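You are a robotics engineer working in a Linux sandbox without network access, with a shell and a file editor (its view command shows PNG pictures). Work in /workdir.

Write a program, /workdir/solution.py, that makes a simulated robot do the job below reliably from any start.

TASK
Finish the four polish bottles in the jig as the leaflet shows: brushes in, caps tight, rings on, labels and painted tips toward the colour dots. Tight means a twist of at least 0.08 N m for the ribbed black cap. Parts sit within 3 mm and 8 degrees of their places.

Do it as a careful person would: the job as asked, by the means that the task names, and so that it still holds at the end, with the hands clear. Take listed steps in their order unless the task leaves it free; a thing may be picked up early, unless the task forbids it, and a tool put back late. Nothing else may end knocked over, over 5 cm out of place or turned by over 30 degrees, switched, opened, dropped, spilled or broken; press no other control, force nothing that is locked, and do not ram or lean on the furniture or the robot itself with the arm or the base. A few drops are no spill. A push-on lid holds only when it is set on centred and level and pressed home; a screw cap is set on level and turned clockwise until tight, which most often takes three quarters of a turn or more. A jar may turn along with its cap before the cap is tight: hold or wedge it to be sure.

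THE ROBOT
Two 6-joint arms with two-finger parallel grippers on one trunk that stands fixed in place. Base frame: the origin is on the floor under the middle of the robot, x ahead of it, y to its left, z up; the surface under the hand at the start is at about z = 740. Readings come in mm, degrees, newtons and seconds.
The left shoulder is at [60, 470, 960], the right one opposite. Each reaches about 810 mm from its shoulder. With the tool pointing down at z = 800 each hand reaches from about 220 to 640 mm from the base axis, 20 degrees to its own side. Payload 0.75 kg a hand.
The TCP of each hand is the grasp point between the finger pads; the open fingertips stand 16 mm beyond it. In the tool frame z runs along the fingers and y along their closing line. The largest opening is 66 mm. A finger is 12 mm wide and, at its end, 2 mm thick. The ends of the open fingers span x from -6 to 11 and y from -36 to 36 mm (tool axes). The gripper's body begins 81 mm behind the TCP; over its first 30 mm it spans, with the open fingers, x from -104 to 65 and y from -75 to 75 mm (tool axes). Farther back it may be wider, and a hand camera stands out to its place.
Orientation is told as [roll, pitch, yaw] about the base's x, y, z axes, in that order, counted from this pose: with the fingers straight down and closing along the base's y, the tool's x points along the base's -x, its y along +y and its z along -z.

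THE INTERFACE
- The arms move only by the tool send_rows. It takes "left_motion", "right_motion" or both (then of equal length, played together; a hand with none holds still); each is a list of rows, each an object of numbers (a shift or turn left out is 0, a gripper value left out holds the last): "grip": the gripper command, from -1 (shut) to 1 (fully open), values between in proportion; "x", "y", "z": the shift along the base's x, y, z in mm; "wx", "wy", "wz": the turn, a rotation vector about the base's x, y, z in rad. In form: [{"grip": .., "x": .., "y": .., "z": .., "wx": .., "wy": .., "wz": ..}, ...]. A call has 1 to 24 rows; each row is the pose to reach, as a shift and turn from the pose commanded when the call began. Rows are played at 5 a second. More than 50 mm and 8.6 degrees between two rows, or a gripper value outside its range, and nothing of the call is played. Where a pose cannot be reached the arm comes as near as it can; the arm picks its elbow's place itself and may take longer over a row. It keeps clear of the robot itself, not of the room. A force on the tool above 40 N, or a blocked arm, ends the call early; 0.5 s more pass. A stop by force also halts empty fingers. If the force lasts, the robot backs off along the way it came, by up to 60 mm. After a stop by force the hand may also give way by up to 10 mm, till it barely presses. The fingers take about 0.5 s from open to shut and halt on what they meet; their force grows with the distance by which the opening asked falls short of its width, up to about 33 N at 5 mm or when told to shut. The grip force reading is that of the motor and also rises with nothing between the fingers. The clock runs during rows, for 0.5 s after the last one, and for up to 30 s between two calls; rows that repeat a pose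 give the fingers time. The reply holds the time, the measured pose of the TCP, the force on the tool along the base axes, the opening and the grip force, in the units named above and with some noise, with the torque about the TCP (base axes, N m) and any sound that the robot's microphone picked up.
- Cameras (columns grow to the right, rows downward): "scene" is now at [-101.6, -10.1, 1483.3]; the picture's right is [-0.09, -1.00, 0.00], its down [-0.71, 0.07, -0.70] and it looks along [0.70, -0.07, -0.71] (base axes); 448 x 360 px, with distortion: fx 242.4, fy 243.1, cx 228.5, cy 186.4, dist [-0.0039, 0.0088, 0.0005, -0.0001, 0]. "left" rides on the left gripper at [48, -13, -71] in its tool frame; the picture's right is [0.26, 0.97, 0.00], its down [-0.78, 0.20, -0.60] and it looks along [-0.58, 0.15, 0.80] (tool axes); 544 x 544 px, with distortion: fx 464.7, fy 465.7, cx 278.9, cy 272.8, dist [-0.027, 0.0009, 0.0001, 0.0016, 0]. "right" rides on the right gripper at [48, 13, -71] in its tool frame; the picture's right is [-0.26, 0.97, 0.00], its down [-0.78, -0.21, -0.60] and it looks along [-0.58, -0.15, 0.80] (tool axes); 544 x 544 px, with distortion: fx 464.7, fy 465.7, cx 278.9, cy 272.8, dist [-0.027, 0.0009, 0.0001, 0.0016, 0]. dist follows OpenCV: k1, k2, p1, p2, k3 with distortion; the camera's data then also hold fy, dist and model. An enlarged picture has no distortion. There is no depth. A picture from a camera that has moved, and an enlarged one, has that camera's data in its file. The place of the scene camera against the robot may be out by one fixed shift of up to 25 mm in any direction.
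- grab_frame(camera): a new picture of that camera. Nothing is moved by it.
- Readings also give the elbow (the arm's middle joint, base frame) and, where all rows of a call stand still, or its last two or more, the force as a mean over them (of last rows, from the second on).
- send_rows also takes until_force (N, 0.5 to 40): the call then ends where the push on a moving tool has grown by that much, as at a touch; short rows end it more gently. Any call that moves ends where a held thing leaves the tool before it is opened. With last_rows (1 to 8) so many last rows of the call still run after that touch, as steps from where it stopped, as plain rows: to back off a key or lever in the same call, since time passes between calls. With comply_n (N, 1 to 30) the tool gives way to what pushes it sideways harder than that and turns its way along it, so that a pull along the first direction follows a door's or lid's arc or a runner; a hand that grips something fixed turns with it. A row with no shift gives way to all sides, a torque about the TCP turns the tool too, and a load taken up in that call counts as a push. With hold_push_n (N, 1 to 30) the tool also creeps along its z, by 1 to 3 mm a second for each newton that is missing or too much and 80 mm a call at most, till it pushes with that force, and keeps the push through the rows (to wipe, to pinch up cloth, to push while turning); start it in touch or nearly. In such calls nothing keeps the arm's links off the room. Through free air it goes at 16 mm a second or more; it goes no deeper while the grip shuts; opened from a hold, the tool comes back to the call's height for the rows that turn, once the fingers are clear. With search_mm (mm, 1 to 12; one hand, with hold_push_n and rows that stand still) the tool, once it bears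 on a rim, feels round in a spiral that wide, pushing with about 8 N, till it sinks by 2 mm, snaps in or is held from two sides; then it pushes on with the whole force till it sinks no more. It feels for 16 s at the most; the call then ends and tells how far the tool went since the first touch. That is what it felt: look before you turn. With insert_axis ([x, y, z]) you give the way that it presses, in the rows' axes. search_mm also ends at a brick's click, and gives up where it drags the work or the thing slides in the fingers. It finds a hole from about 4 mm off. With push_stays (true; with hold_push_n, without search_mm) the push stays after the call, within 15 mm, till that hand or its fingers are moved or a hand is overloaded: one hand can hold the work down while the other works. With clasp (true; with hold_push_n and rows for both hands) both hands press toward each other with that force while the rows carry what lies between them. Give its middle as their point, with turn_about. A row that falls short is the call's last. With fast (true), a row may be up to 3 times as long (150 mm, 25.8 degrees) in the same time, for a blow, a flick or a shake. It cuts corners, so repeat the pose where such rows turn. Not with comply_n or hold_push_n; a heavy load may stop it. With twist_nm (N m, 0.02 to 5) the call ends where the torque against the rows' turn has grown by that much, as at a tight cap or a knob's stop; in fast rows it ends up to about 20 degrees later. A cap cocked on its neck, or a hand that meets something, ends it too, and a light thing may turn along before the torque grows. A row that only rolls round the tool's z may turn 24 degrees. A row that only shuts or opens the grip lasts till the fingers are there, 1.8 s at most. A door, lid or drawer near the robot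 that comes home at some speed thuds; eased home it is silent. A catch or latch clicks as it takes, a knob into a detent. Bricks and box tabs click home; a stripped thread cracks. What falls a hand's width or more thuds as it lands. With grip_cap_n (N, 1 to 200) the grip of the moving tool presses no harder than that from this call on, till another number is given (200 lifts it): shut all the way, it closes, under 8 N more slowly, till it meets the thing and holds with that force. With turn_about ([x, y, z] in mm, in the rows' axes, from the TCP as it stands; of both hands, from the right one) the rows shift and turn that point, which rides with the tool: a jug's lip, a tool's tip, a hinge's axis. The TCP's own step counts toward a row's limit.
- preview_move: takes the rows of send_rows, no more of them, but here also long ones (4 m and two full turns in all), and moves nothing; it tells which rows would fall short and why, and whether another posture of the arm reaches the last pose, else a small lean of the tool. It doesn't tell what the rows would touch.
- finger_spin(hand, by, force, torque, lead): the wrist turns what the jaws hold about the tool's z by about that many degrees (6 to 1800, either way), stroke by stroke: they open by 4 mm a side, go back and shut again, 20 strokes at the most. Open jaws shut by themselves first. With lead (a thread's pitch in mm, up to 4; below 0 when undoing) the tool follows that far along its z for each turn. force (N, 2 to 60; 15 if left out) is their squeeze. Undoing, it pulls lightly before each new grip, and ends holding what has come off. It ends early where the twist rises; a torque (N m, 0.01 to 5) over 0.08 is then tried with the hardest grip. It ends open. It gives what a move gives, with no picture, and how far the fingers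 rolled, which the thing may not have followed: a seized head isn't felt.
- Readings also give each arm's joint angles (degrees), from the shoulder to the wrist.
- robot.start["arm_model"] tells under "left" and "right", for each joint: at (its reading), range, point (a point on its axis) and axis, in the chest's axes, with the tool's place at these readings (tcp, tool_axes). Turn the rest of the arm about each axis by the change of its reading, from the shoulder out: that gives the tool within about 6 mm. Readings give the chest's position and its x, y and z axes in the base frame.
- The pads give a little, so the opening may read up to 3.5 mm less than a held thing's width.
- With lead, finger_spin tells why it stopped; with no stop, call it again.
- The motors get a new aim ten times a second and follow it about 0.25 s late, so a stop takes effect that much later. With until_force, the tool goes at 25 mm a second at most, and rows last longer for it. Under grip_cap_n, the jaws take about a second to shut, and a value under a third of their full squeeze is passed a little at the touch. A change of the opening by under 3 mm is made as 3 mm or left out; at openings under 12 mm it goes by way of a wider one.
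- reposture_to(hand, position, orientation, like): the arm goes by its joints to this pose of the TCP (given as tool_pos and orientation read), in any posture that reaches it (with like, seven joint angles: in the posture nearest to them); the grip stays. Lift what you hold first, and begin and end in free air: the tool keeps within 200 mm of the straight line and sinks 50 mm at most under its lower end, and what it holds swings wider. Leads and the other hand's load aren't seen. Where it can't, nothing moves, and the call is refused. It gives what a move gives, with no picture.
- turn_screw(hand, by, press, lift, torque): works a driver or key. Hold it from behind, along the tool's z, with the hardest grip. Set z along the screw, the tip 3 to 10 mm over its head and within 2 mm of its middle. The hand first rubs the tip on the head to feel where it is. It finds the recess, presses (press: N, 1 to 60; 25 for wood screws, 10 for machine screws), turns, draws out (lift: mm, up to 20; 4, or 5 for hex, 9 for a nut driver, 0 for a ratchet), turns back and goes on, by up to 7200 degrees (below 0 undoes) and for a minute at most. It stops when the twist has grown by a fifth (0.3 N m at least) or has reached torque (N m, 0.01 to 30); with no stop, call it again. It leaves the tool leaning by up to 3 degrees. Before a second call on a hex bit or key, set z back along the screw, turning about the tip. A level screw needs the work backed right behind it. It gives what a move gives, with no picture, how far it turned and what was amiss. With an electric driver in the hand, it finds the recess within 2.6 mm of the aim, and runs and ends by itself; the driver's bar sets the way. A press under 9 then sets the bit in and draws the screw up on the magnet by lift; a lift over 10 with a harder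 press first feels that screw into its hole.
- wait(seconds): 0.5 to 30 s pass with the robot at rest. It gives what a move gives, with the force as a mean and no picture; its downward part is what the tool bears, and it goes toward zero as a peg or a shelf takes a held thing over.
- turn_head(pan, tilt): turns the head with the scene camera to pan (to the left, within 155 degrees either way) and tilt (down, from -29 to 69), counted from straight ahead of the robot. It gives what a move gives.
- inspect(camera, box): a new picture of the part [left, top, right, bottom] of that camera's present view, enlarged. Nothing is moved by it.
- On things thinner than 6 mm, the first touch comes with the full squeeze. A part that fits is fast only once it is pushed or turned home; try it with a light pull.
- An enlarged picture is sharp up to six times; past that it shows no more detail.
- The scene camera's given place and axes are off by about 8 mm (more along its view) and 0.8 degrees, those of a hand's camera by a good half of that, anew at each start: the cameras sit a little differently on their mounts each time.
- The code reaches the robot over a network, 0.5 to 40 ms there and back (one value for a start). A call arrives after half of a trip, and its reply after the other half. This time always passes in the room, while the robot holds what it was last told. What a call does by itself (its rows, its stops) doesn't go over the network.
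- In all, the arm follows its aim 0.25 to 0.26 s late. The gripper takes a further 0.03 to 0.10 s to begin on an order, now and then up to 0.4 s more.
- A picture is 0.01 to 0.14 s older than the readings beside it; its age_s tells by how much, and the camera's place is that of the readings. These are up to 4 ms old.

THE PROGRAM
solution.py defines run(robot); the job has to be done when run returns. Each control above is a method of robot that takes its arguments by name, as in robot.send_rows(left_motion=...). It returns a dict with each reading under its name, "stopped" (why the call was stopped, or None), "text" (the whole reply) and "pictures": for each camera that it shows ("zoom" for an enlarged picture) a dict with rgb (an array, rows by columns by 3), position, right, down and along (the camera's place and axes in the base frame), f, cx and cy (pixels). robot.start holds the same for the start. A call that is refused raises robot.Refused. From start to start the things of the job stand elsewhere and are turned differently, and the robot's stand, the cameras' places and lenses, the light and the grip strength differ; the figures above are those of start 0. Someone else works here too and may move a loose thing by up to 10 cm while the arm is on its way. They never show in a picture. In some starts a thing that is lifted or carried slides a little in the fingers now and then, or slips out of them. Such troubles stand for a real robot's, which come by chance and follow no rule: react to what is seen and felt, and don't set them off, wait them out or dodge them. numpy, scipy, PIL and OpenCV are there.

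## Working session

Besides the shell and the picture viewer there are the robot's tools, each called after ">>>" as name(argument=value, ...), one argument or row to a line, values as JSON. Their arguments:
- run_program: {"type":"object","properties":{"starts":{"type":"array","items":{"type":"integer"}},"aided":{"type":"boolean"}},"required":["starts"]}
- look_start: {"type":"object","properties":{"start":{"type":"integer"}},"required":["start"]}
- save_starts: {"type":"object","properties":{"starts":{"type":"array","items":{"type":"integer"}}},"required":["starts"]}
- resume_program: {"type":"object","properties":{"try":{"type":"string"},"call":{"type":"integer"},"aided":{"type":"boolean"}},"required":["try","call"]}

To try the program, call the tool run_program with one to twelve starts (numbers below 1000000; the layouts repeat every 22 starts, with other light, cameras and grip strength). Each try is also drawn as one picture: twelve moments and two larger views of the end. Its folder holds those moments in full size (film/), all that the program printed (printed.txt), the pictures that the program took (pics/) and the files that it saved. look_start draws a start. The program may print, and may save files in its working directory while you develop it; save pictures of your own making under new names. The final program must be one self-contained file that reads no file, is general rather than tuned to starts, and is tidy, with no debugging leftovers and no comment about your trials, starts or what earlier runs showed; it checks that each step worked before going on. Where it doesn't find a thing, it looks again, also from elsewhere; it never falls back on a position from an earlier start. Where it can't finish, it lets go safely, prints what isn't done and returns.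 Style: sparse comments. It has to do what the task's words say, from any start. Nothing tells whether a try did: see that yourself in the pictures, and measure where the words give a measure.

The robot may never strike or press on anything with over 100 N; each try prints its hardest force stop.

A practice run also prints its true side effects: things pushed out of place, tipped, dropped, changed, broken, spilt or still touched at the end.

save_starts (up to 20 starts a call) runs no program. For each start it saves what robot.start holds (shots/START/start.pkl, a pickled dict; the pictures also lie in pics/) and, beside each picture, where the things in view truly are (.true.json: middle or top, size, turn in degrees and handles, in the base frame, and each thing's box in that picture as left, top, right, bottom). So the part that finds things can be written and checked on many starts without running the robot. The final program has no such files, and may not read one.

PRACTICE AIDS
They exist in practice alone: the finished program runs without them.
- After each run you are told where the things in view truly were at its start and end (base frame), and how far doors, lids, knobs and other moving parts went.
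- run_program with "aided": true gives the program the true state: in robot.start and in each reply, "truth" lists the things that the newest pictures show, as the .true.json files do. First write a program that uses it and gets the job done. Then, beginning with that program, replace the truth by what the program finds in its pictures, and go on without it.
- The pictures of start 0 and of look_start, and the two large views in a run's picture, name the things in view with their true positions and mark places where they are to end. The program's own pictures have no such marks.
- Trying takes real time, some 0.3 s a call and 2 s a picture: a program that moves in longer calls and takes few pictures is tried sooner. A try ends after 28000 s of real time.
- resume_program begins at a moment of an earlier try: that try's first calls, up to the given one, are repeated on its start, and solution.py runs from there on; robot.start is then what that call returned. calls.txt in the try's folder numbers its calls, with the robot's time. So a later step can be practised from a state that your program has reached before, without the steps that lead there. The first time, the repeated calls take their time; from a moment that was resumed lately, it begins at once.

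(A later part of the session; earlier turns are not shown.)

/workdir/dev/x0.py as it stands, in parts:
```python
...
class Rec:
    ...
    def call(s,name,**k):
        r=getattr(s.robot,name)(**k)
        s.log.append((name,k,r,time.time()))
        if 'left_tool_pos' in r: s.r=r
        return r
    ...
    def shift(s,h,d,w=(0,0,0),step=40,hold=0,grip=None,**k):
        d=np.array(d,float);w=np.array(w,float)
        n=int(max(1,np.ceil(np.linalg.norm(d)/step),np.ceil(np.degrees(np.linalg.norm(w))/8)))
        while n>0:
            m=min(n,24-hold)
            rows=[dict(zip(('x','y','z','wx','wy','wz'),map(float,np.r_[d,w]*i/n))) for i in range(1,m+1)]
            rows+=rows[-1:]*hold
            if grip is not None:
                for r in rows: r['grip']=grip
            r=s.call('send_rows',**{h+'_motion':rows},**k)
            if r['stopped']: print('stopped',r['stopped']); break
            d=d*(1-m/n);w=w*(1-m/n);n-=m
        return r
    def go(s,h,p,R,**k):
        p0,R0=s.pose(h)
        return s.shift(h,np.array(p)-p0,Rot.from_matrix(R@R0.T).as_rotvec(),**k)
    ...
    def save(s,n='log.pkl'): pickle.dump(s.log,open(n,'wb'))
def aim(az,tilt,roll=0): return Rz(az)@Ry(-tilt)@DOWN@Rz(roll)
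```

>>> run_program(
  starts=[0,1,2,3],
  aided=true,
)

```text
start 0: the program ran to its end; ended at 67 s after 65 calls; force stops 0; side effects: none; picture: runs/005_start0/film.png
truly, at the start (base frame, mm): capping jig middle [527.0, 71.0, 752.0], turned -37.0 degrees; square pink bottle middle [625.0, 238.0, 772.0], turned 152.0 degrees; pink swatch ring middle [542.0, 348.0, 753.0], turned -90.0 degrees; square teal bottle middle [477.0, 272.0, 772.0], turned -90.0 degrees; teal swatch ring middle [713.0, 373.0, 753.0], turned -60.0 degrees; square purple bottle middle [702.0, 277.0, 772.0], turned 101.0 degrees; purple swatch ring middle [476.0, 348.0, 753.0], turned -90.0 degrees; square orange bottle middle [623.0, 296.0, 772.0], turned 150.0 degrees; bottle brush middle [675.0, -209.0, 778.0], turned -90.0 degrees; orange swatch ring middle [538.0, 293.0, 753.0], turned -14.0 degrees; ribbed black cap middle [396.0, -312.0, 750.0], turned -11.0 degrees; ribbed black cap middle [530.0, -243.0, 758.0], turned 138.0 degrees; ribbed black cap middle [432.0, -275.0, 755.0], turned 119.0 degrees; ribbed black cap middle [446.0, -241.0, 758.0], turned -25.0 degrees; bottle board middle [576.0, 310.0, 744.0], turned -90.0 degrees; brush board middle [576.0, -245.0, 765.0], turned -90.0 degrees
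truly, at the end (base frame, mm): capping jig middle [527.0, 71.0, 752.0], turned -37.0 degrees; square pink bottle middle [625.0, 238.0, 772.0], turned 152.0 degrees; bottle brush middle [477.0, -209.0, 778.0], turned -90.0 degrees; pink swatch ring middle [542.0, 348.0, 753.0], turned -90.0 degrees; square teal bottle middle [477.0, 272.0, 772.0], turned -90.0 degrees; bottle brush middle [543.0, -209.0, 778.0], turned -90.0 degrees; teal swatch ring middle [713.0, 373.0, 753.0], turned -60.0 degrees; bottle brush middle [609.0, -209.0, 778.0], turned -90.0 degrees; purple swatch ring middle [476.0, 348.0, 753.0], turned -90.0 degrees; square orange bottle middle [623.0, 296.0, 772.0], turned 150.0 degrees; bottle brush middle [675.0, -209.0, 778.0], turned -90.0 degrees; orange swatch ring middle [538.0, 293.0, 753.0], turned -14.0 degrees; ribbed black cap middle [396.0, -312.0, 750.0], turned -11.0 degrees; ribbed black cap middle [530.0, -243.0, 758.0], turned 138.0 degrees; ribbed black cap middle [432.0, -275.0, 755.0], turned 119.0 degrees; ribbed black cap middle [446.0, -241.0, 758.0], turned -25.0 degrees
[2.3, -0.8, 1.3]
0 -1 [ 8.    0.6   3.    0.09 -0.21  0.2 ] [4.3, -3.5, -0.7]
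0 -1 [ 7.1   0.9   2.1   0.15 -0.13  0.2 ] [5.5, -4.7, 0.5]
0 -1 [5.9  2.   0.1  0.28 0.03 0.2 ] [6.2, -5.2, -1.4]
0 -1 [5.5  2.   0.1  0.35 0.1  0.2 ] [6.6, -5.3, -2.3]
0 -1 [ 3.4   2.4  -1.7   0.47  0.26  0.2 ] [8.3, -6.5, -2.4]
1 1 [ 3.3   2.4  -1.7   0.47  0.26  0.2 ] [5.8, -4.5, -1.5]
1 1 [ 3.4   2.2  -2.    0.41  0.18  0.2 ] [7.8, -5.4, -1.4]
1 1 [ 2.3   3.2  -2.7   0.54  0.33  0.2 ] [7.9, -6.6, -2.2]
1 1 [ 2.    3.6  -2.6   0.54  0.33  0.2 ] [7.4, -7.3, -2.5]
1 1 [ 1.5   4.3  -3.3   0.54  0.33  0.1 ] [7.2, -6.8, -2.3]
1 1 [ 1.3   4.5  -3.    0.54  0.33  0.1 ] [7.3, -7.6, -2.1]
1 1 [ 0.9   5.7  -3.3   0.54  0.33  0.1 ] [7.6, -8.4, -3.1]
1 1 [ 1.6   6.3  -2.7   0.47  0.26  0.2 ] [7.5, -7.5, -2.0]
1 -1 [ 1.6   6.4  -2.7   0.47  0.26  0.2 ] [6.5, -6.7, -3.7]
1 -1 [ 1.6   6.5  -2.6   0.47  0.26  0.2 ] [3.7, -3.8, -1.9]
1 -1 [ 1.5   6.5  -2.6   0.47  0.26  0.2 ] [1.0, -1.8, -3.9]
1 -1 [ 1.4   6.6  -2.4   0.54  0.33  0.2 ] [0.4, 0.1, -2.2]
1 -1 [ 1.3   6.7  -2.3   0.54  0.33  0.2 ] [-1.2, 0.6, -2.1]
1 -1 [ 1.1   6.3  -1.5   0.54  0.33  0.2 ] [-3.4, 3.3, -2.5]
1 -1 [ 1.3   5.3  -1.2   0.47  0.26  0.2 ] [-3.9, 3.3, -1.6]
1 -1 [ 1.5   4.5  -0.5   0.47  0.26  0.2 ] [-4.6, 3.8, -1.7]
2 1 [1.5  4.4  0.   0.47 0.26 0.2 ] [-3.1, 4.1, -2.2]
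2 1 [1.2  4.3  0.6  0.54 0.33 0.2 ] [-2.9, 3.3, -2.2]
2 1 [1.1  4.3  0.8  0.6  0.41 0.2 ] [-2.3, 2.8, -2.6]
2 1 [1.5  4.1  2.1  0.6  0.41 0.2 ] [-2.6, 3.0, -1.8]
2 1 [1.2  4.3  2.2  0.67 0.49 0.2 ] [-2.0, 2.4, -3.5]
2 1 [1.3  4.2  2.4  0.67 0.49 0.2 ] [-1.8, 2.6, -2.9]
2 1 [1.   4.5  2.8  0.79 0.64 0.2 ] [-2.0, 1.9, -3.5]
2 1 [0.9  4.5  3.2  0.79 0.64 0.2 ] [-0.6, 2.5, -3.9]
2 -1 [0.9  4.4  3.4  0.79 0.64 0.2 ] [-0.2, 1.0, -2.7]
2 -1 [1.6  3.9  3.7  0.67 0.49 0.2 ] [1.2, -1.2, -1.5]
2 -1 [1.7  3.7  3.9  0.6  0.41 0.2 ] [-1.2, 1.0, -1.3]
2 -1 [2.4  3.   3.8  0.47 0.26 0.2 ] [1.4, -0.1, -0.7]
2 -1 [2.5  2.9  3.9  0.47 0.26 0.2 ] [1.0, -0.5, -1.4]
2 -1 [ 3.3   2.2   3.9   0.22 -0.05  0.2 ] [3.0, -2.6, -0.3]
2 -1 [ 3.5   2.    3.9   0.15 -0.13  0.2 ] [1.1, -0.4, 0.4]
2 -1 [ 3.8   1.7   3.9   0.09 -0.21  0.2 ] [0.9, -0.1, 1.6]
t 42.0 13.843586921691895
pic 14.4034264087677
pic 14.917898178100586
pic 15.313719272613525
pic 15.814426898956299
zoom 16.194660425186157
zoom 16.63777804374695
zoom 17.060364723205566
zoom 17.390591382980347
wait 21.80868673324585 [ 3.2   1.3   3.1   0.09 -0.21  0.1 ]
20rows 23.242635488510132 [ 2.9   1.7  92.7   0.99  0.87  0.2 ]

start 1: the program ran to its end; ended at 67 s after 65 calls; force stops 0; side effects: none; picture: runs/005_start1/film.png
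truly, at the start (base frame, mm): capping jig middle [538.0, 131.0, 752.0], turned 13.0 degrees; square pink bottle middle [609.0, 272.0, 772.0], turned -90.0 degrees; pink swatch ring middle [542.0, 348.0, 753.0], turned -90.0 degrees; square teal bottle middle [477.0, 272.0, 772.0], turned -90.0 degrees; bottle brush middle [543.0, -209.0, 778.0], turned -90.0 degrees; teal swatch ring middle [686.0, 369.0, 753.0], turned 0.0 degrees; square purple bottle middle [669.0, 243.0, 772.0], turned -24.0 degrees; bottle brush middle [609.0, -209.0, 778.0], turned -90.0 degrees; purple swatch ring middle [476.0, 348.0, 753.0], turned -90.0 degrees; square orange bottle middle [543.0, 272.0, 772.0], turned -90.0 degrees; bottle brush middle [675.0, -209.0, 778.0], turned -90.0 degrees; orange swatch ring middle [608.0, 348.0, 753.0], turned -90.0 degrees; ribbed black cap middle [496.0, -156.0, 754.0], turned 46.0 degrees; ribbed black cap middle [427.0, -161.0, 750.0], turned 153.0 degrees; ribbed black cap middle [459.0, -339.0, 750.0], turned -56.0 degrees; ribbed black cap middle [498.0, -295.0, 758.0], turned 150.0 degrees
truly, at the end (base frame, mm): capping jig middle [538.0, 131.0, 752.0], turned 13.0 degrees; square pink bottle middle [609.0, 272.0, 772.0], turned -90.0 degrees; bottle brush middle [477.0, -209.0, 778.0], turned -90.0 degrees; pink swatch ring middle [542.0, 348.0, 753.0], turned -90.0 degrees; square teal bottle middle [477.0, 272.0, 772.0], turned -90.0 degrees; bottle brush middle [543.0, -209.0, 778.0], turned -90.0 degrees; teal swatch ring middle [686.0, 369.0, 753.0], turned 0.0 degrees; square purple bottle middle [669.0, 243.0, 772.0], turned -24.0 degrees; bottle brush middle [609.0, -209.0, 778.0], turned -90.0 degrees; purple swatch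 ring middle [476.0, 348.0, 753.0], turned -90.0 degrees; square orange bottle middle [543.0, 272.0, 772.0], turned -90.0 degrees; bottle brush middle [675.0, -209.0, 778.0], turned -90.0 degrees; orange swatch ring middle [608.0, 348.0, 753.0], turned -90.0 degrees; ribbed black cap middle [496.0, -156.0, 754.0], turned 46.0 degrees; ribbed black cap middle [427.0, -161.0, 750.0], turned 153.0 degrees; ribbed black cap middle [459.0, -339.0, 750.0], turned -56.0 degrees
[ 2.6  -2.5   2.3  -0.13 -0.15 -0.6 ] [5.0, -3.3, 1.2]
0 -1 [ 2.1  -1.7   1.1  -0.06 -0.08 -0.6 ] [4.6, -4.0, 0.2]
0 -1 [ 1.1  -1.3  -0.1   0.06  0.08 -0.6 ] [5.6, -4.5, -0.2]
0 -1 [ 0.7  -0.9  -0.6   0.06  0.08 -0.5 ] [5.4, -5.0, 0.8]
1 1 [-0.4   0.   -1.9   0.19  0.23 -0.5 ] [6.4, -5.1, -1.1]
1 1 [-0.8   0.5  -2.5   0.26  0.31 -0.5 ] [7.8, -6.3, -0.7]
1 1 [-1.6   1.   -3.    0.32  0.38 -0.5 ] [7.6, -7.3, -1.5]
1 1 [-2.5   1.8  -4.    0.39  0.46 -0.5 ] [7.3, -6.5, -2.9]
1 1 [-2.8   2.1  -4.3   0.39  0.46 -0.5 ] [7.4, -7.5, -0.9]
1 1 [-3.6   3.   -4.    0.45  0.53 -0.5 ] [7.3, -8.2, -2.7]
1 1 [-3.8   3.2  -4.5   0.45  0.53 -0.6 ] [7.7, -8.0, -1.5]
1 1 [-3.9   4.6  -3.9   0.45  0.53 -0.6 ] [7.7, -8.3, -1.4]
1 -1 [-3.9   4.6  -3.8   0.39  0.46 -0.6 ] [6.3, -6.8, -1.6]
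1 -1 [-3.9   4.6  -3.8   0.39  0.46 -0.6 ] [4.5, -3.3, -1.9]
1 -1 [-3.9   4.7  -3.7   0.39  0.46 -0.6 ] [2.3, -2.8, -2.1]
1 -1 [-3.9   4.7  -3.6   0.39  0.46 -0.6 ] [0.0, -0.4, -2.4]
1 -1 [-3.9   4.8  -3.4   0.45  0.53 -0.6 ] [-3.5, 3.3, -3.3]
1 -1 [-3.5   4.5  -2.8   0.45  0.53 -0.5 ] [-3.9, 3.2, -2.0]
1 -1 [-3.2   4.1  -2.3   0.39  0.46 -0.4 ] [-4.1, 3.4, -2.2]
1 -1 [-2.8   3.4  -1.9   0.32  0.38 -0.4 ] [-4.0, 5.2, -1.4]
2 1 [-2.6   3.   -1.1   0.32  0.38 -0.3 ] [-3.0, 3.3, -1.2]
2 1 [-2.6   2.9  -0.7   0.39  0.46 -0.3 ] [-4.0, 3.9, -2.0]
2 1 [-2.3   2.6   0.8   0.39  0.46 -0.3 ] [-4.6, 4.4, -1.6]
2 1 [-2.2   2.5   1.    0.39  0.46 -0.3 ] [-0.6, 1.8, -2.1]
2 1 [-2.6   2.7   1.1   0.45  0.54 -0.3 ] [-2.2, 2.0, -2.6]
2 1 [-2.8   3.    1.2   0.58  0.69 -0.3 ] [-2.2, 3.0, -2.2]
2 1 [-3.    2.8   2.3   0.58  0.69 -0.3 ] [-2.5, 3.4, -2.9]
2 1 [-2.9   2.7   2.5   0.58  0.69 -0.3 ] [-2.2, 1.8, -3.1]
2 -1 [-2.8   2.5   2.7   0.58  0.69 -0.3 ] [-1.8, 2.3, -1.7]
2 -1 [-2.7   2.4   2.8   0.58  0.69 -0.4 ] [0.5, 1.0, -2.5]
2 -1 [-1.8   1.6   2.8   0.39  0.46 -0.4 ] [-0.6, 1.2, -1.7]
2 -1 [-1.3   1.1   2.9   0.26  0.31 -0.4 ] [0.4, 1.2, 0.6]
2 -1 [-1.    0.8   2.9   0.13  0.15 -0.4 ] [1.3, -0.5, 0.3]
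2 -1 [-0.7   0.4   2.9   0.06  0.08 -0.4 ] [1.2, -0.6, 0.4]
2 -1 [-0.5  -0.4   2.9  -0.14 -0.01 -0.3 ] [1.1, 0.3, 0.8]
2 -1 [-0.1  -0.8   2.8  -0.27 -0.16 -0.3 ] [2.8, -1.2, 1.7]
t 42.1 13.185285091400146
pic 14.077264547348022
pic 14.685154914855957
pic 15.131046056747437
pic 15.6240394115448
zoom 16.014405250549316
zoom 16.511499166488647
zoom 16.91184091567993
zoom 17.24935245513916
wait 21.538069248199463 [-1.5  -0.5   1.2  -0.15  0.13 -0.3 ]
20rows 22.937975883483887 [-1.6   0.   90.8   0.83  1.13 -0.3 ]

start 2: the program ran to its end; ended at 67 s after 65 calls; force stops 0; side effects: none; picture: runs/005_start2/film.png
truly, at the start (base frame, mm): capping jig middle [552.0, -5.0, 752.0], turned 156.0 degrees; square pink bottle middle [614.0, 304.0, 772.0], turned -18.0 degrees; pink swatch ring middle [673.0, 313.0, 753.0], turned 88.0 degrees; square teal bottle middle [477.0, 272.0, 772.0], turned -90.0 degrees; bottle brush middle [538.0, -197.0, 778.0], turned -90.0 degrees; teal swatch ring middle [708.0, 381.0, 754.0], turned -9.0 degrees; square purple bottle middle [557.0, 323.0, 772.0], turned -68.0 degrees; bottle brush middle [604.0, -196.0, 778.0], turned -90.0 degrees; purple swatch ring middle [620.0, 365.0, 753.0], turned -82.0 degrees; square orange bottle middle [552.0, 241.0, 772.0], turned 4.0 degrees; bottle brush middle [670.0, -196.0, 778.0], turned -90.0 degrees; orange swatch ring middle [538.0, 385.0, 754.0], turned -14.0 degrees; ribbed black cap middle [491.0, -252.0, 758.0], turned 108.0 degrees; ribbed black cap middle [539.0, -269.0, 766.0], turned -90.0 degrees; ribbed black cap middle [493.0, -395.0, 750.0], turned -85.0 degrees; ribbed black cap middle [416.0, -369.0, 750.0], turned -111.0 degrees
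truly, at the end (base frame, mm): capping jig middle [552.0, -5.0, 752.0], turned 156.0 degrees; square pink bottle middle [614.0, 304.0, 772.0], turned -18.0 degrees; bottle brush middle [472.0, -197.0, 778.0], turned -90.0 degrees; square teal bottle middle [477.0, 272.0, 772.0], turned -90.0 degrees; bottle brush middle [538.0, -197.0, 778.0], turned -90.0 degrees; teal swatch ring middle [708.0, 381.0, 754.0], turned -9.0 degrees; square purple bottle middle [557.0, 323.0, 772.0], turned -68.0 degrees; bottle brush middle [604.0, -196.0, 778.0], turned -90.0 degrees; purple swatch ring middle [620.0, 365.0, 753.0], turned -82.0 degrees; square orange bottle middle [552.0, 241.0, 772.0], turned 4.0 degrees; bottle brush middle [670.0, -196.0, 778.0], turned -90.0 degrees; orange swatch ring middle [538.0, 385.0, 754.0], turned -14.0 degrees; ribbed black cap middle [491.0, -252.0, 758.0], turned 108.0 degrees; ribbed black cap middle [539.0, -269.0, 766.0], turned -90.0 degrees; ribbed black cap middle [493.0, -395.0, 750.0], turned -85.0 degrees; ribbed black cap middle [416.0, -369.0, 750.0], turned -111.0 degrees
 -1 [ 2.2   0.4  -1.1   0.13  0.15 -0.3 ] [2.2, -1.6, 1.2]
0 -1 [ 2.3   0.2  -1.3   0.06  0.08 -0.3 ] [4.3, -2.1, 1.6]
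0 -1 [ 1.4   0.9  -2.6   0.19  0.23 -0.3 ] [6.0, -5.4, -0.4]
0 -1 [-0.7   0.6  -4.3   0.32  0.38 -0.3 ] [6.2, -4.7, -0.6]
1 1 [-1.6   1.7  -5.    0.39  0.46 -0.3 ] [6.9, -5.2, -1.8]
1 1 [-1.6   1.8  -5.3   0.39  0.46 -0.3 ] [6.6, -6.0, -1.7]
1 1 [-2.3   2.2  -6.1   0.52  0.61 -0.3 ] [7.3, -7.2, -1.7]
1 1 [-3.3   2.9  -7.3   0.52  0.61 -0.3 ] [7.5, -6.8, -2.6]
1 1 [-3.4   3.1  -7.5   0.52  0.61 -0.3 ] [7.6, -7.4, -1.7]
1 1 [-3.5   3.2  -7.5   0.52  0.61 -0.3 ] [6.7, -7.7, -2.0]
1 1 [-4.    5.1  -7.3   0.58  0.69 -0.3 ] [7.7, -7.6, -3.2]
1 1 [-3.5   5.6  -6.9   0.52  0.61 -0.3 ] [8.2, -7.6, -2.4]
1 -1 [-3.7   6.   -7.1   0.58  0.69 -0.3 ] [7.7, -6.9, -1.4]
1 -1 [-4.    6.2  -7.    0.58  0.69 -0.3 ] [2.1, -2.2, -2.9]
1 -1 [-3.9   6.2  -6.9   0.58  0.69 -0.3 ] [2.1, -1.5, -2.0]
1 -1 [-3.9   6.2  -6.8   0.58  0.69 -0.3 ] [0.2, 1.2, -2.1]
1 -1 [-4.    6.2  -6.6   0.64  0.76 -0.3 ] [-1.9, 2.3, -3.8]
1 -1 [-4.1   5.6  -5.9   0.64  0.76 -0.3 ] [-3.0, 3.6, -1.6]
1 -1 [-4.4   4.   -5.7   0.52  0.61 -0.4 ] [-4.0, 3.8, -1.3]
1 -1 [-4.3   3.5  -5.1   0.52  0.61 -0.3 ] [-5.0, 4.5, -2.4]
2 1 [-3.7   2.9  -3.6   0.45  0.54 -0.3 ] [-4.6, 4.7, -1.2]
2 1 [-3.9   3.   -3.2   0.52  0.61 -0.3 ] [-3.3, 4.0, -0.8]
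2 1 [-4.1   3.2  -3.2   0.64  0.76 -0.3 ] [-3.6, 3.2, -2.6]
2 1 [-3.4   2.7  -2.    0.58  0.69 -0.3 ] [-3.8, 3.8, -2.6]
2 1 [-3.7   2.9  -1.9   0.64  0.76 -0.3 ] [-2.9, 2.7, -2.3]
2 1 [-3.9   3.1  -1.7   0.71  0.84 -0.3 ] [-0.9, 2.0, -2.3]
2 1 [-4.3   3.2  -1.5   0.77  0.92 -0.3 ] [-1.8, 1.2, -3.7]
2 1 [-3.9   2.9  -0.6   0.77  0.92 -0.3 ] [-1.9, 2.9, -2.8]
2 -1 [-3.8   2.7  -0.4   0.71  0.84 -0.3 ] [-1.5, 2.1, -2.4]
2 -1 [-3.7   2.6  -0.2   0.71  0.84 -0.3 ] [-0.2, -1.1, -2.7]
2 -1 [-3.6   2.    0.    0.64  0.76 -0.3 ] [0.1, 1.3, -1.3]
2 -1 [-3.4   1.7   0.1   0.58  0.69 -0.3 ] [-1.4, 1.2, -0.8]
2 -1 [-2.4   1.2   0.1   0.39  0.46 -0.3 ] [1.2, -1.1, 0.1]
2 -1 [-2.3   1.    0.1   0.32  0.38 -0.3 ] [0.9, 1.7, -0.1]
2 -1 [-2.1   0.9   0.1   0.32  0.38 -0.3 ] [-2.5, 2.6, 0.4]
2 -1 [-1.  -0.3  0.1  0.   0.  -0.3] [1.2, -0.6, 2.1]
t 41.9 13.224162578582764
pic 13.642206192016602
pic 14.017169713973999
pic 14.425389289855957
pic 14.928178548812866
zoom 15.301938533782959
zoom 15.849360704421997
zoom 16.102832317352295
zoom 16.449369192123413
wait 20.892856121063232 [-2.5  -0.1  -1.4   0.05  0.22 -0.3 ]
20rows 22.250098943710327 [-2.5  0.5 87.1  1.1  1.3 -0.3]

start 3: the program ran to its end; ended at 67 s after 65 calls; force stops 0; side effects: none; picture: runs/005_start3/film.png
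truly, at the start (base frame, mm): capping jig middle [566.0, 30.0, 752.0], turned -90.0 degrees; square pink bottle middle [526.0, 223.0, 769.0], turned -46.0 degrees; bottle brush middle [477.0, -209.0, 778.0], turned -90.0 degrees; pink swatch ring middle [551.0, 301.0, 753.0], turned -105.0 degrees; square teal bottle middle [476.0, 293.0, 772.0], turned 149.0 degrees; bottle brush middle [543.0, -209.0, 778.0], turned -90.0 degrees; teal swatch ring middle [674.0, 348.0, 753.0], turned -90.0 degrees; square purple bottle middle [630.0, 297.0, 772.0], turned -136.0 degrees; bottle brush middle [609.0, -209.0, 778.0], turned -90.0 degrees; purple swatch ring middle [477.0, 364.0, 753.0], turned -95.0 degrees; square orange bottle middle [648.0, 203.0, 754.0], turned -142.0 degrees; bottle brush middle [675.0, -209.0, 778.0], turned -90.0 degrees; orange swatch ring middle [575.0, 400.0, 747.0], turned -176.0 degrees; ribbed black cap middle [544.0, -291.0, 758.0], turned -129.0 degrees; ribbed black cap middle [398.0, -200.0, 750.0], turned -2.0 degrees; ribbed black cap middle [483.0, -264.0, 758.0], turned 65.0 degrees
truly, at the end (base frame, mm): capping jig middle [566.0, 30.0, 752.0], turned -90.0 degrees; square pink bottle middle [526.0, 223.0, 769.0], turned -46.0 degrees; bottle brush middle [477.0, -209.0, 778.0], turned -90.0 degrees; pink swatch ring middle [551.0, 301.0, 753.0], turned -105.0 degrees; square teal bottle middle [476.0, 293.0, 772.0], turned 149.0 degrees; bottle brush middle [543.0, -209.0, 778.0], turned -90.0 degrees; teal swatch ring middle [674.0, 348.0, 753.0], turned -90.0 degrees; bottle brush middle [609.0, -209.0, 778.0], turned -90.0 degrees; purple swatch ring middle [477.0, 364.0, 753.0], turned -95.0 degrees; square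 orange bottle middle [648.0, 203.0, 754.0], turned -142.0 degrees; bottle brush middle [675.0, -209.0, 778.0], turned -90.0 degrees; orange swatch ring middle [575.0, 400.0, 747.0], turned -176.0 degrees; ribbed black cap middle [544.0, -291.0, 758.0], turned -129.0 degrees; ribbed black cap middle [398.0, -200.0, 750.0], turned -2.0 degrees; ribbed black cap middle [483.0, -264.0, 758.0], turned 65.0 degrees; ribbed black cap middle [675.0, -281.0, 766.0], turned -90.0 degrees
-1 [ 3.   -1.3   1.3  -0.13 -0.15 -0.2 ] [3.5, -2.8, 1.1]
0 -1 [ 2.7  -1.1   0.7  -0.06 -0.08 -0.2 ] [5.4, -3.7, -0.5]
0 -1 [ 1.8 -0.6 -0.3  0.   0.  -0.1] [5.5, -4.0, -0.7]
0 -1 [ 0.6   0.3  -1.7   0.13  0.15 -0.1 ] [6.6, -5.1, -1.2]
1 1 [ 0.1   1.   -2.6   0.19  0.23 -0.1 ] [6.8, -5.5, -1.1]
1 1 [-0.1   1.1  -2.7   0.27  0.17 -0.1 ] [6.7, -6.4, -0.4]
1 1 [-1.1   1.8  -4.1   0.4   0.32 -0.1 ] [7.8, -7.5, -1.8]
1 1 [-1.9   2.5  -4.7   0.46  0.39 -0.1 ] [8.1, -7.0, -2.2]
1 1 [-1.9   2.5  -4.2   0.4   0.32 -0.1 ] [8.6, -7.4, -1.5]
1 1 [-2.1   3.3  -4.5   0.46  0.39 -0.2 ] [6.2, -6.6, -2.5]
1 1 [-2.7   3.8  -4.    0.4   0.32 -0.2 ] [6.2, -7.3, -2.0]
1 1 [-3.4   5.3  -4.    0.4   0.32 -0.2 ] [6.9, -7.3, -1.9]
1 -1 [-3.4   5.4  -4.    0.4   0.32 -0.2 ] [5.1, -5.2, -3.1]
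1 -1 [-3.4   5.5  -3.9   0.4   0.32 -0.2 ] [-0.6, -1.0, -2.3]
1 -1 [-3.6   5.6  -3.8   0.46  0.39 -0.2 ] [-1.6, 1.8, -2.5]
1 -1 [-3.6   5.7  -3.6   0.46  0.39 -0.2 ] [-2.7, 3.6, -3.0]
1 -1 [-3.    5.3  -2.7   0.4   0.32 -0.2 ] [-2.9, 3.5, -2.0]
1 -1 [-2.9   5.1  -2.5   0.4   0.32 -0.2 ] [-3.4, 3.3, -1.0]
1 -1 [-2.    4.   -1.    0.33  0.24 -0.1 ] [-4.4, 4.7, -1.0]
1 -1 [-1.8   3.   -0.3   0.27  0.17 -0.1 ] [-4.7, 4.5, -1.2]
2 1 [-1.9   3.    0.    0.27  0.17 -0.1 ] [-3.4, 4.4, -1.1]
2 1 [-1.9   2.9   0.1   0.27  0.17 -0.1 ] [-3.0, 3.8, -1.8]
2 1 [-2.3   3.4   0.4   0.4   0.32 -0.1 ] [-2.0, 3.3, -2.2]
2 1 [-2.7   3.7   0.6   0.46  0.39 -0.1 ] [-2.8, 3.3, -2.4]
2 1 [-3.1   2.9   1.    0.53  0.47 -0.1 ] [-2.3, 3.2, -2.6]
2 1 [-3.1   2.9   1.4   0.53  0.47 -0.1 ] [-1.9, 3.2, -2.4]
2 1 [-3.1   2.9   2.4   0.59  0.55 -0.1 ] [-1.8, 1.7, -3.4]
2 1 [-3.2   2.9   2.6   0.66  0.62 -0.1 ] [-1.5, 0.7, -3.5]
2 -1 [-3.1   2.7   2.8   0.59  0.55 -0.1 ] [0.1, 1.3, -1.9]
2 -1 [-2.9   2.5   2.9   0.59  0.55 -0.1 ] [-0.2, 0.8, -1.9]
2 -1 [-2.5   2.2   2.6   0.46  0.39 -0.1 ] [0.9, 0.1, -1.0]
2 -1 [-2.3   2.    2.7   0.4   0.32 -0.1 ] [-1.6, 1.6, -0.9]
2 -1 [-1.2   0.9   3.    0.14  0.01 -0.1 ] [0.7, -1.3, 0.5]
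2 -1 [-1.1   0.8   3.    0.14  0.01 -0.1 ] [1.2, 0.6, 0.5]
2 -1 [-0.8   0.7   3.    0.01 -0.14 -0.1 ] [-0.7, 1.9, 1.1]
2 -1 [-0.3   0.2   2.9  -0.12 -0.29 -0.1 ] [-0.5, 0.3, 1.1]
t 41.8 13.389426231384277
pic 13.881585359573364
pic 14.44917893409729
pic 14.876142978668213
pic 15.375970363616943
zoom 15.89725136756897
zoom 16.225724458694458
zoom 16.476551294326782
zoom 16.82179284095764
wait 21.1261727809906 [-0.9  -0.4   1.9  -0.05 -0.22 -0.2 ]
20rows 22.446560859680176 [-1.2   0.1  90.8   0.85  0.85 -0.2 ]
```

```bash
cd /workdir; ls runs; cat runs/*_start0/printed.txt | tail -70; ls -la --time-style=full-iso runs/*/log.pkl; tail -n 3 runs/*/printed.txt | tail -16
```

```text
002_start1
004_start0
005_start0
005_start1
005_start2
005_start3
g zoom {'position': array([-101.6,  -10. , 1483.3]), 'right': array([-0.095 , -0.9955,  0.    ]), 'down': array([-0.7082,  0.0676, -0.7028]), 'along': array([ 0.6996, -0.0667, -0.7114]), 'f': 1161.6, 'cx': 672.2, 'cy': 126.1, 'age_s': 0.039, 'rgb': (358, 448, 3)}
h zoom {'position': array([-101.6,  -10. , 1483.3]), 'right': array([-0.095 , -0.9955,  0.    ]), 'down': array([-0.7082,  0.0676, -0.7028]), 'along': array([ 0.6996, -0.0667, -0.7114]), 'f': 1161.6, 'cx': -35.0, 'cy': 126.1, 'age_s': 0.029, 'rgb': (358, 448, 3)}
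i zoom {'position': array([-101.6,  -10. , 1483.3]), 'right': array([-0.095 , -0.9955,  0.    ]), 'down': array([-0.7082,  0.0676, -0.7028]), 'along': array([ 0.6996, -0.0667, -0.7114]), 'f': 1161.6, 'cx': 396.5, 'cy': 78.2, 'age_s': 0.019, 'rgb': (358, 448, 3)}
taken
dict_keys(['stopped', 'text', 'taken', 'truth', 'pictures'])
err [-5.    2.4  -0.5  -0.24  0.33  0.3 ] [-6.3, 5.3, 1.1] 4.2 1.2796435356140137
err [ 0.9  -1.   -0.8  -0.27 -0.17 -0.  ] [-6.8, 6.1, 0.4] 4.9 1.5038814544677734
err [ 0.6  -0.2  -1.1   0.08 -0.06 -0.2 ] [-3.3, 2.4, 0.0] 5.6 1.7297132015228271
err [ 0.   -0.1  -1.   -0.01  0.14 -0.2 ] [-0.9, -1.0, -0.9] 6.3 2.1071603298187256
err [ 0.   -0.1  -0.9  -0.01  0.14 -0.2 ] [-0.2, -0.3, -1.9] 7.0 2.326059341430664
err [ 0.3   1.   -0.7   0.36 -0.04 -0.  ] [0.3, -1.2, -1.4] 7.7 2.5506248474121094
0 1 [ 0.    1.4  -0.6   0.49  0.11 -0.  ] [-3.7, 3.2, -0.8]
0 1 [ 0.    1.4  -0.4   0.49  0.11 -0.  ] [-4.5, 4.4, -1.8]
0 1 [ 1.1   0.8   0.8   0.42  0.04 -0.  ] [-5.7, 5.1, -0.6]
0 1 [ 2.5   0.2   2.2   0.29 -0.12  0.1 ] [-4.9, 3.9, -0.5]
0 1 [ 3.9   0.1   3.2   0.23 -0.19  0.2 ] [-6.0, 6.0, -0.3]
0 1 [ 6.    0.5   3.9   0.09 -0.21  0.1 ] [-8.4, 5.3, 0.7]
0 1 [ 6.8   0.6   3.5   0.09 -0.21  0.1 ] [-7.1, 5.2, -0.9]
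0 1 [ 7.6   0.    3.6   0.15 -0.13  0.1 ] [-8.0, 5.3, 0.5]
0 -1 [ 8.    0.3   3.5   0.15 -0.13  0.1 ] [-2.3, 2.4, 0.3]
0 -1 [ 8.2   0.    3.6   0.09 -0.21  0.1 ] [0.4, -0.3, 1.3]
0 -1 [ 8.3  -0.1   3.5   0.03 -0.28  0.2 ] [2.3, -0.8, 1.3]
0 -1 [ 8.    0.6   3.    0.09 -0.21  0.2 ] [4.3, -3.5, -0.7]
0 -1 [ 7.1   0.9   2.1   0.15 -0.13  0.2 ] [5.5, -4.7, 0.5]
0 -1 [5.9  2.   0.1  0.28 0.03 0.2 ] [6.2, -5.2, -1.4]
0 -1 [5.5  2.   0.1  0.35 0.1  0.2 ] [6.6, -5.3, -2.3]
0 -1 [ 3.4   2.4  -1.7   0.47  0.26  0.2 ] [8.3, -6.5, -2.4]
1 1 [ 3.3   2.4  -1.7   0.47  0.26  0.2 ] [5.8, -4.5, -1.5]
1 1 [ 3.4   2.2  -2.    0.41  0.18  0.2 ] [7.8, -5.4, -1.4]
1 1 [ 2.3   3.2  -2.7   0.54  0.33  0.2 ] [7.9, -6.6, -2.2]
1 1 [ 2.    3.6  -2.6   0.54  0.33  0.2 ] [7.4, -7.3, -2.5]
1 1 [ 1.5   4.3  -3.3   0.54  0.33  0.1 ] [7.2, -6.8, -2.3]
1 1 [ 1.3   4.5  -3.    0.54  0.33  0.1 ] [7.3, -7.6, -2.1]
1 1 [ 0.9   5.7  -3.3   0.54  0.33  0.1 ] [7.6, -8.4, -3.1]
1 1 [ 1.6   6.3  -2.7   0.47  0.26  0.2 ] [7.5, -7.5, -2.0]
1 -1 [ 1.6   6.4  -2.7   0.47  0.26  0.2 ] [6.5, -6.7, -3.7]
1 -1 [ 1.6   6.5  -2.6   0.47  0.26  0.2 ] [3.7, -3.8, -1.9]
1 -1 [ 1.5   6.5  -2.6   0.47  0.26  0.2 ] [1.0, -1.8, -3.9]
1 -1 [ 1.4   6.6  -2.4   0.54  0.33  0.2 ] [0.4, 0.1, -2.2]
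1 -1 [ 1.3   6.7  -2.3   0.54  0.33  0.2 ] [-1.2, 0.6, -2.1]
1 -1 [ 1.1   6.3  -1.5   0.54  0.33  0.2 ] [-3.4, 3.3, -2.5]
1 -1 [ 1.3   5.3  -1.2   0.47  0.26  0.2 ] [-3.9, 3.3, -1.6]
1 -1 [ 1.5   4.5  -0.5   0.47  0.26  0.2 ] [-4.6, 3.8, -1.7]
2 1 [1.5  4.4  0.   0.47 0.26 0.2 ] [-3.1, 4.1, -2.2]
2 1 [1.2  4.3  0.6  0.54 0.33 0.2 ] [-2.9, 3.3, -2.2]
2 1 [1.1  4.3  0.8  0.6  0.41 0.2 ] [-2.3, 2.8, -2.6]
2 1 [1.5  4.1  2.1  0.6  0.41 0.2 ] [-2.6, 3.0, -1.8]
2 1 [1.2  4.3  2.2  0.67 0.49 0.2 ] [-2.0, 2.4, -3.5]
2 1 [1.3  4.2  2.4  0.67 0.49 0.2 ] [-1.8, 2.6, -2.9]
2 1 [1.   4.5  2.8  0.79 0.64 0.2 ] [-2.0, 1.9, -3.5]
2 1 [0.9  4.5  3.2  0.79 0.64 0.2 ] [-0.6, 2.5, -3.9]
2 -1 [0.9  4.4  3.4  0.79 0.64 0.2 ] [-0.2, 1.0, -2.7]
2 -1 [1.6  3.9  3.7  0.67 0.49 0.2 ] [1.2, -1.2, -1.5]
2 -1 [1.7  3.7  3.9  0.6  0.41 0.2 ] [-1.2, 1.0, -1.3]
2 -1 [2.4  3.   3.8  0.47 0.26 0.2 ] [1.4, -0.1, -0.7]
2 -1 [2.5  2.9  3.9  0.47 0.26 0.2 ] [1.0, -0.5, -1.4]
2 -1 [ 3.3   2.2   3.9   0.22 -0.05  0.2 ] [3.0, -2.6, -0.3]
2 -1 [ 3.5   2.    3.9   0.15 -0.13  0.2 ] [1.1, -0.4, 0.4]
2 -1 [ 3.8   1.7   3.9   0.09 -0.21  0.2 ] [0.9, -0.1, 1.6]
t 42.0 13.843586921691895
pic 14.4034264087677
pic 14.917898178100586
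pic 15.313719272613525
pic 15.814426898956299
zoom 16.194660425186157
zoom 16.63777804374695
zoom 17.060364723205566
zoom 17.390591382980347
wait 21.80868673324585 [ 3.2   1.3   3.1   0.09 -0.21  0.1 ]
20rows 23.242635488510132 [ 2.9   1.7  92.7   0.99  0.87  0.2 ]
-rw-r--r-- 1 agent agent 8831980 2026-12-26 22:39:16.016990362 +0000 runs/005_start0/log.pkl
-rw-r--r-- 1 agent agent 8832000 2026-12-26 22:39:15.863343222 +0000 runs/005_start1/log.pkl
-rw-r--r-- 1 agent agent 8831836 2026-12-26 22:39:13.304472762 +0000 runs/005_start2/log.pkl
-rw-r--r-- 1 agent agent 8831431 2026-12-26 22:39:14.088472795 +0000 runs/005_start3/log.pkl
20rows 23.242635488510132 [ 2.9   1.7  92.7   0.99  0.87  0.2 ]

==> runs/005_start1/printed.txt <==
zoom 17.24935245513916
wait 21.538069248199463 [-1.5  -0.5   1.2  -0.15  0.13 -0.3 ]
20rows 22.937975883483887 [-1.6   0.   90.8   0.83  1.13 -0.3 ]

==> runs/005_start2/printed.txt <==
zoom 16.449369192123413
wait 20.892856121063232 [-2.5  -0.1  -1.4   0.05  0.22 -0.3 ]
20rows 22.250098943710327 [-2.5  0.5 87.1  1.1  1.3 -0.3]

==> runs/005_start3/printed.txt <==
zoom 16.82179284095764
wait 21.1261727809906 [-0.9  -0.4   1.9  -0.05 -0.22 -0.2 ]
20rows 22.446560859680176 [-1.2   0.1  90.8   0.85  0.85 -0.2 ]
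```

```bash
cd /workdir; cat > dev/kin.py <<'EOF'
import numpy as np
from scipy.spatial.transform import Rotation as Rot
np.set_printoptions(precision=2,suppress=True,linewidth=200)
DOWN=np.diag([-1.,1,-1])
def Rx(a):
    c,s=np.cos(np.radians(a)),np.sin(np.radians(a));return np.array([[1,0,0],[0,c,-s],[0,s,c]])
def Ry(a):
    c,s=np.cos(np.radians(a)),np.sin(np.radians(a));return np.array([[c,0,s],[0,1,0],[-s,0,c]])
def Rz(a):
    c,s=np.cos(np.radians(a)),np.sin(np.radians(a));return np.array([[c,-s,0],[s,c,0],[0,0,1]])
SH={'left':np.array([60,470,960.]),'right':np.array([60,-470,960.])}
SG={'left':np.array([-1,1,1,-1,1,-1.]),'right':np.ones(6)}
L1=np.array([59.55,0,300.]);L2=300.;L3=199.7
def fk(h,q,full=False):
    R1=Rz(q[0]);R2=R1@Ry(q[1]);e=SH[h]+R2@L1;R3=R2@Ry(q[2]);w=e+R3[:,2]*L2
    R4=R3@Rz(q[3]);R5=R4@Ry(q[4]);R6=R5@Rz(q[5]);p=w+R6[:,2]*L3
    if full: return p,R6,[SH[h],SH[h],e,w,w,w],[np.array([0,0,1.]),R1[:,1],R2[:,1],R3[:,2],R4[:,1],R5[:,2]]
    return p,R6
def ik(h,p,R,flip=False):
    w=p-R[:,2]*L3-SH[h];r=np.hypot(w[0],w[1]);d=np.linalg.norm(w);a=np.linalg.norm(L1)
    c=(d*d-a*a-L2*L2)/(2*a*L2)
    if abs(c)>1: return None
    b=np.arccos(c);o=np.arctan2(L1[0],L1[2])
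    q1=np.arctan2(w[1],w[0]);q2=np.arctan2(r,w[2])-np.arctan2(L2*np.sin(b),a+L2*np.cos(b))-o;q3=b+o
    M=(Rz(np.degrees(q1))@Ry(np.degrees(q2+q3))).T@R
    s=-1 if flip else 1
    q5=s*np.arccos(np.clip(M[2,2],-1,1));q4=np.arctan2(s*M[1,2],s*M[0,2]);q6=np.arctan2(s*M[2,1],-s*M[2,0])
    return np.degrees([q1,q2,q3,q4,q5,q6])
def pose(r,h): return np.array(r[h+'_tool_pos']),Rot.from_euler('xyz',r[h+'_orientation'],degrees=True).as_matrix()@DOWN
def joints(r,h): return np.array(r[h+'_joint angles'])[[0,1,3,4,5,6]]*SG[h]
EOF
cat > dev/a1.py <<'EOF'
import pickle,sys
from kin import *
import matplotlib; matplotlib.use('Agg'); import matplotlib.pyplot as plt
fig,ax=plt.subplots(6,1,figsize=(14,12))
for s in range(4):
    L=pickle.load(open(f'../runs/005_start{s}/log.pkl','rb'));h='left'
    p,R=pose(L[0][2],h);Q=[];C=[]
    for n,k,r,t in L[1:]:
        if n=='send_rows' and h+'_motion' in k:
            a=k[h+'_motion'][-1];p=p+[a['x'],a['y'],a['z']];R=Rot.from_rotvec([a['wx'],a['wy'],a['wz']]).as_matrix()@R
            Q.append(ik(h,*pose(r,h)));C.append(ik(h,p,R))
            if len(Q)==3: print(Q[-1],joints(r,h),fk(h,joints(r,h))[0]-pose(r,h)[0])
    Q=np.array(Q)[:-1];C=np.array(C)[:-1]
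    for j in range(6):
        ax[j].plot(C[:,j]-Q[:,j],'.-',color=f'C{s}')
        if s==0: ax[j].plot(C[:,j]-C[5,j],'k--'); ax[j].grid()
plt.tight_layout();plt.savefig('../m1.png',dpi=80)
EOF
cd dev; python3 a1.py
```

```text
Traceback (most recent call last):
  File "/workdir/dev/a1.py", line 3, in <module>
    import matplotlib; matplotlib.use('Agg'); import matplotlib.pyplot as plt
    ^^^^^^^^^^^^^^^^^
ModuleNotFoundError: No module named 'matplotlib'
```

```bash
cd /workdir; pip list 2>/dev/null | head -30; which gcc g++ cc; cat > dev/plot.py <<'EOF'
import numpy as np, cv2
COL=[(200,60,0),(0,120,255),(0,160,0),(0,0,220),(160,0,160),(0,0,0),(160,160,0),(120,120,120)]
def plot(panels,out,W=1100,H=150,nc=1,dots=False):
    ims=[]
    for title,series in panels:
        im=np.full((H,W,3),255,np.uint8)
        series=[(np.arange(len(s)),np.asarray(s,float)) if not isinstance(s,tuple) else (np.asarray(s[0],float),np.asarray(s[1],float)) for s in series]
        X=np.concatenate([s[0] for s in series]);Y=np.concatenate([s[1] for s in series])
        x0,x1,y0,y1=np.nanmin(X),np.nanmax(X)+1e-9,np.nanmin(Y),np.nanmax(Y)+1e-9
        f=lambda x,y:(int(50+(x-x0)/(x1-x0)*(W-60)),int(H-16-(y-y0)/(y1-y0)*(H-28)))
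        for y in np.linspace(y0,y1,5):
            cv2.line(im,f(x0,y),f(x1,y),(225,225,225));cv2.putText(im,f'{y:.2f}',(0,f(x0,y)[1]+4),0,.38,(0,0,0))
        for x in np.linspace(x0,x1,6)[:-1]: cv2.putText(im,f'{x:.1f}',(f(x,y0)[0],H-3),0,.35,(0,0,0))
        for k,(x,y) in enumerate(series):
            P=[f(a,b) for a,b in zip(x,y) if np.isfinite(b)]
            if not dots: cv2.polylines(im,[np.array(P,np.int32)],False,COL[k%8],1,cv2.LINE_AA)
            for p in P: cv2.circle(im,p,2,COL[k%8],-1)
        cv2.putText(im,title,(60,11),0,.42,(0,0,0));ims.append(im)
    while len(ims)%nc: ims.append(ims[0]*0+255)
    cv2.imwrite(out,np.vstack([np.hstack(ims[i:i+nc]) for i in range(0,len(ims),nc)]))
EOF
cat > dev/a1.py <<'EOF'
import pickle,sys
from kin import *
from plot import plot
P=[(f'j{j}',[]) for j in range(6)]
for s in range(4):
    L=pickle.load(open(f'../runs/005_start{s}/log.pkl','rb'));h='left'
    p,R=pose(L[0][2],h);Q=[];C=[]
    for n,k,r,t in L[1:]:
        if n=='send_rows' and h+'_motion' in k:
            a=k[h+'_motion'][-1];p=p+[a['x'],a['y'],a['z']];R=Rot.from_rotvec([a['wx'],a['wy'],a['wz']]).as_matrix()@R
            Q.append(ik(h,*pose(r,h)));C.append(ik(h,p,R))
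            if len(Q)==3: print(Q[-1],joints(r,h),fk(h,joints(r,h))[0]-pose(r,h)[0])
    Q=np.array(Q)[:-1];C=np.array(C)[:-1]
    for j in range(6):
        P[j][1].append(C[:,j]-Q[:,j])
        if s==3: P[j][1].append(Q[:,j]-Q[5,j])
plot(P,'../m1.png')
EOF
cd dev; python3 a1.py
```

```text
[-41.44  27.05  91.09   0.11  61.86  -1.29] [-41.4  27.   91.1   0.1  61.9  -1.2] [0.07 0.26 0.36]
[-41.49  27.14  90.79   0.01  61.67  -1.3 ] [-41.5  27.1  90.8  -0.   61.7  -1.2] [-0.13  0.01  0.26]
[-41.34  26.8   91.33   0.01  61.57  -1.25] [-41.3  26.9  91.2  -0.   61.7  -1.2] [ 0.3   0.15 -0.21]
[-41.43  27.12  90.86   0.    62.02  -1.33] [-41.4  27.1  90.9  -0.   62.   -1.3] [ 0.07  0.29 -0.01]which: no gcc in (/usr/local/sbin:/usr/local/bin:/usr/sbin:/usr/bin:/sbin:/bin)
which: no g++ in (/usr/local/sbin:/usr/local/bin:/usr/sbin:/usr/bin:/sbin:/bin)
which: no cc in (/usr/local/sbin:/usr/local/bin:/usr/sbin:/usr/bin:/sbin:/bin)
```

View /workdir/m1.png

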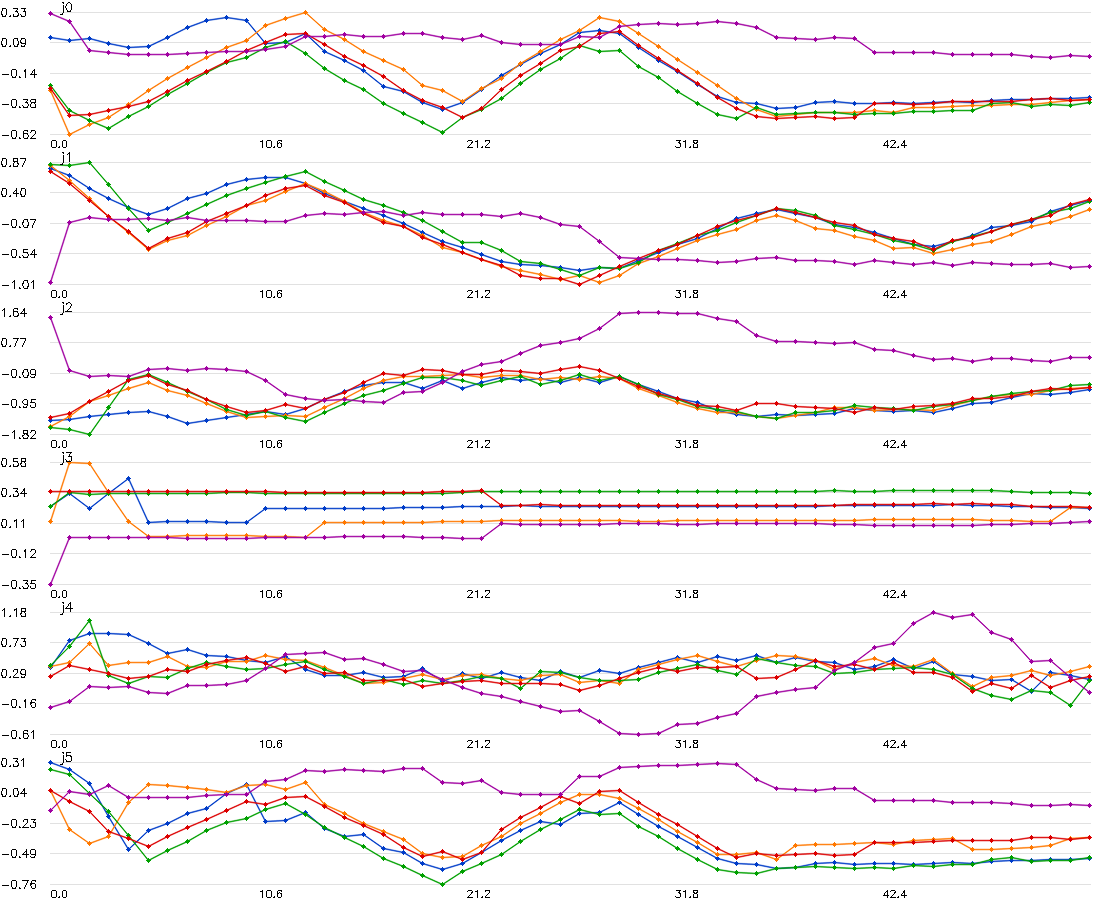

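```bash
cd /workdir; cat dev/x0.py > solution.py; cat >> solution.py <<'EOF'
def run(robot):
    S=Rec(robot)
    S.go('right',[330,-330,950],aim(20,0))
    def zooms(h,boxes):
        S.call('grab_frame',camera=h)
        for b in boxes: S.call('inspect',camera=h,box=b)
    for g in (1,0.3,-0.3,-1):
        S.shift('left',[0,0,0],grip=g,hold=3); zooms('left',[])
    S.call('inspect',camera='left',box=[180,80,380,280])
    S.shift('left',[0,0,0],grip=1,hold=3)
    for p,az,t in (([430,130,900],-42,-20),([430,130,840],-42,-20),([480,100,820],-42,0),([440,280,830],-25,0),([450,330,800],-20,-15),([400,290,800],-20,20)):
        S.go('left',p,aim(az,t));S.go('left',p,aim(az,t)); zooms('left',[[170,170,390,390]])
    S.go('left',[400,300,950],aim(-20,0))
    for p,az,t in (([400,-280,830],25,0),([380,-320,790],25,-10),([440,-230,830],30,0),([490,-230,820],30,10)):
        S.go('right',p,aim(az,t));S.go('right',p,aim(az,t)); zooms('right',[[170,170,390,390]])
    S.go('right',[330,-330,950],aim(20,0))
    S.call('turn_head',pan=0,tilt=60)
    S.call('grab_frame',camera='scene')
    print(S.r['text'])
    S.save()
EOF
```

```text
(no output)
```

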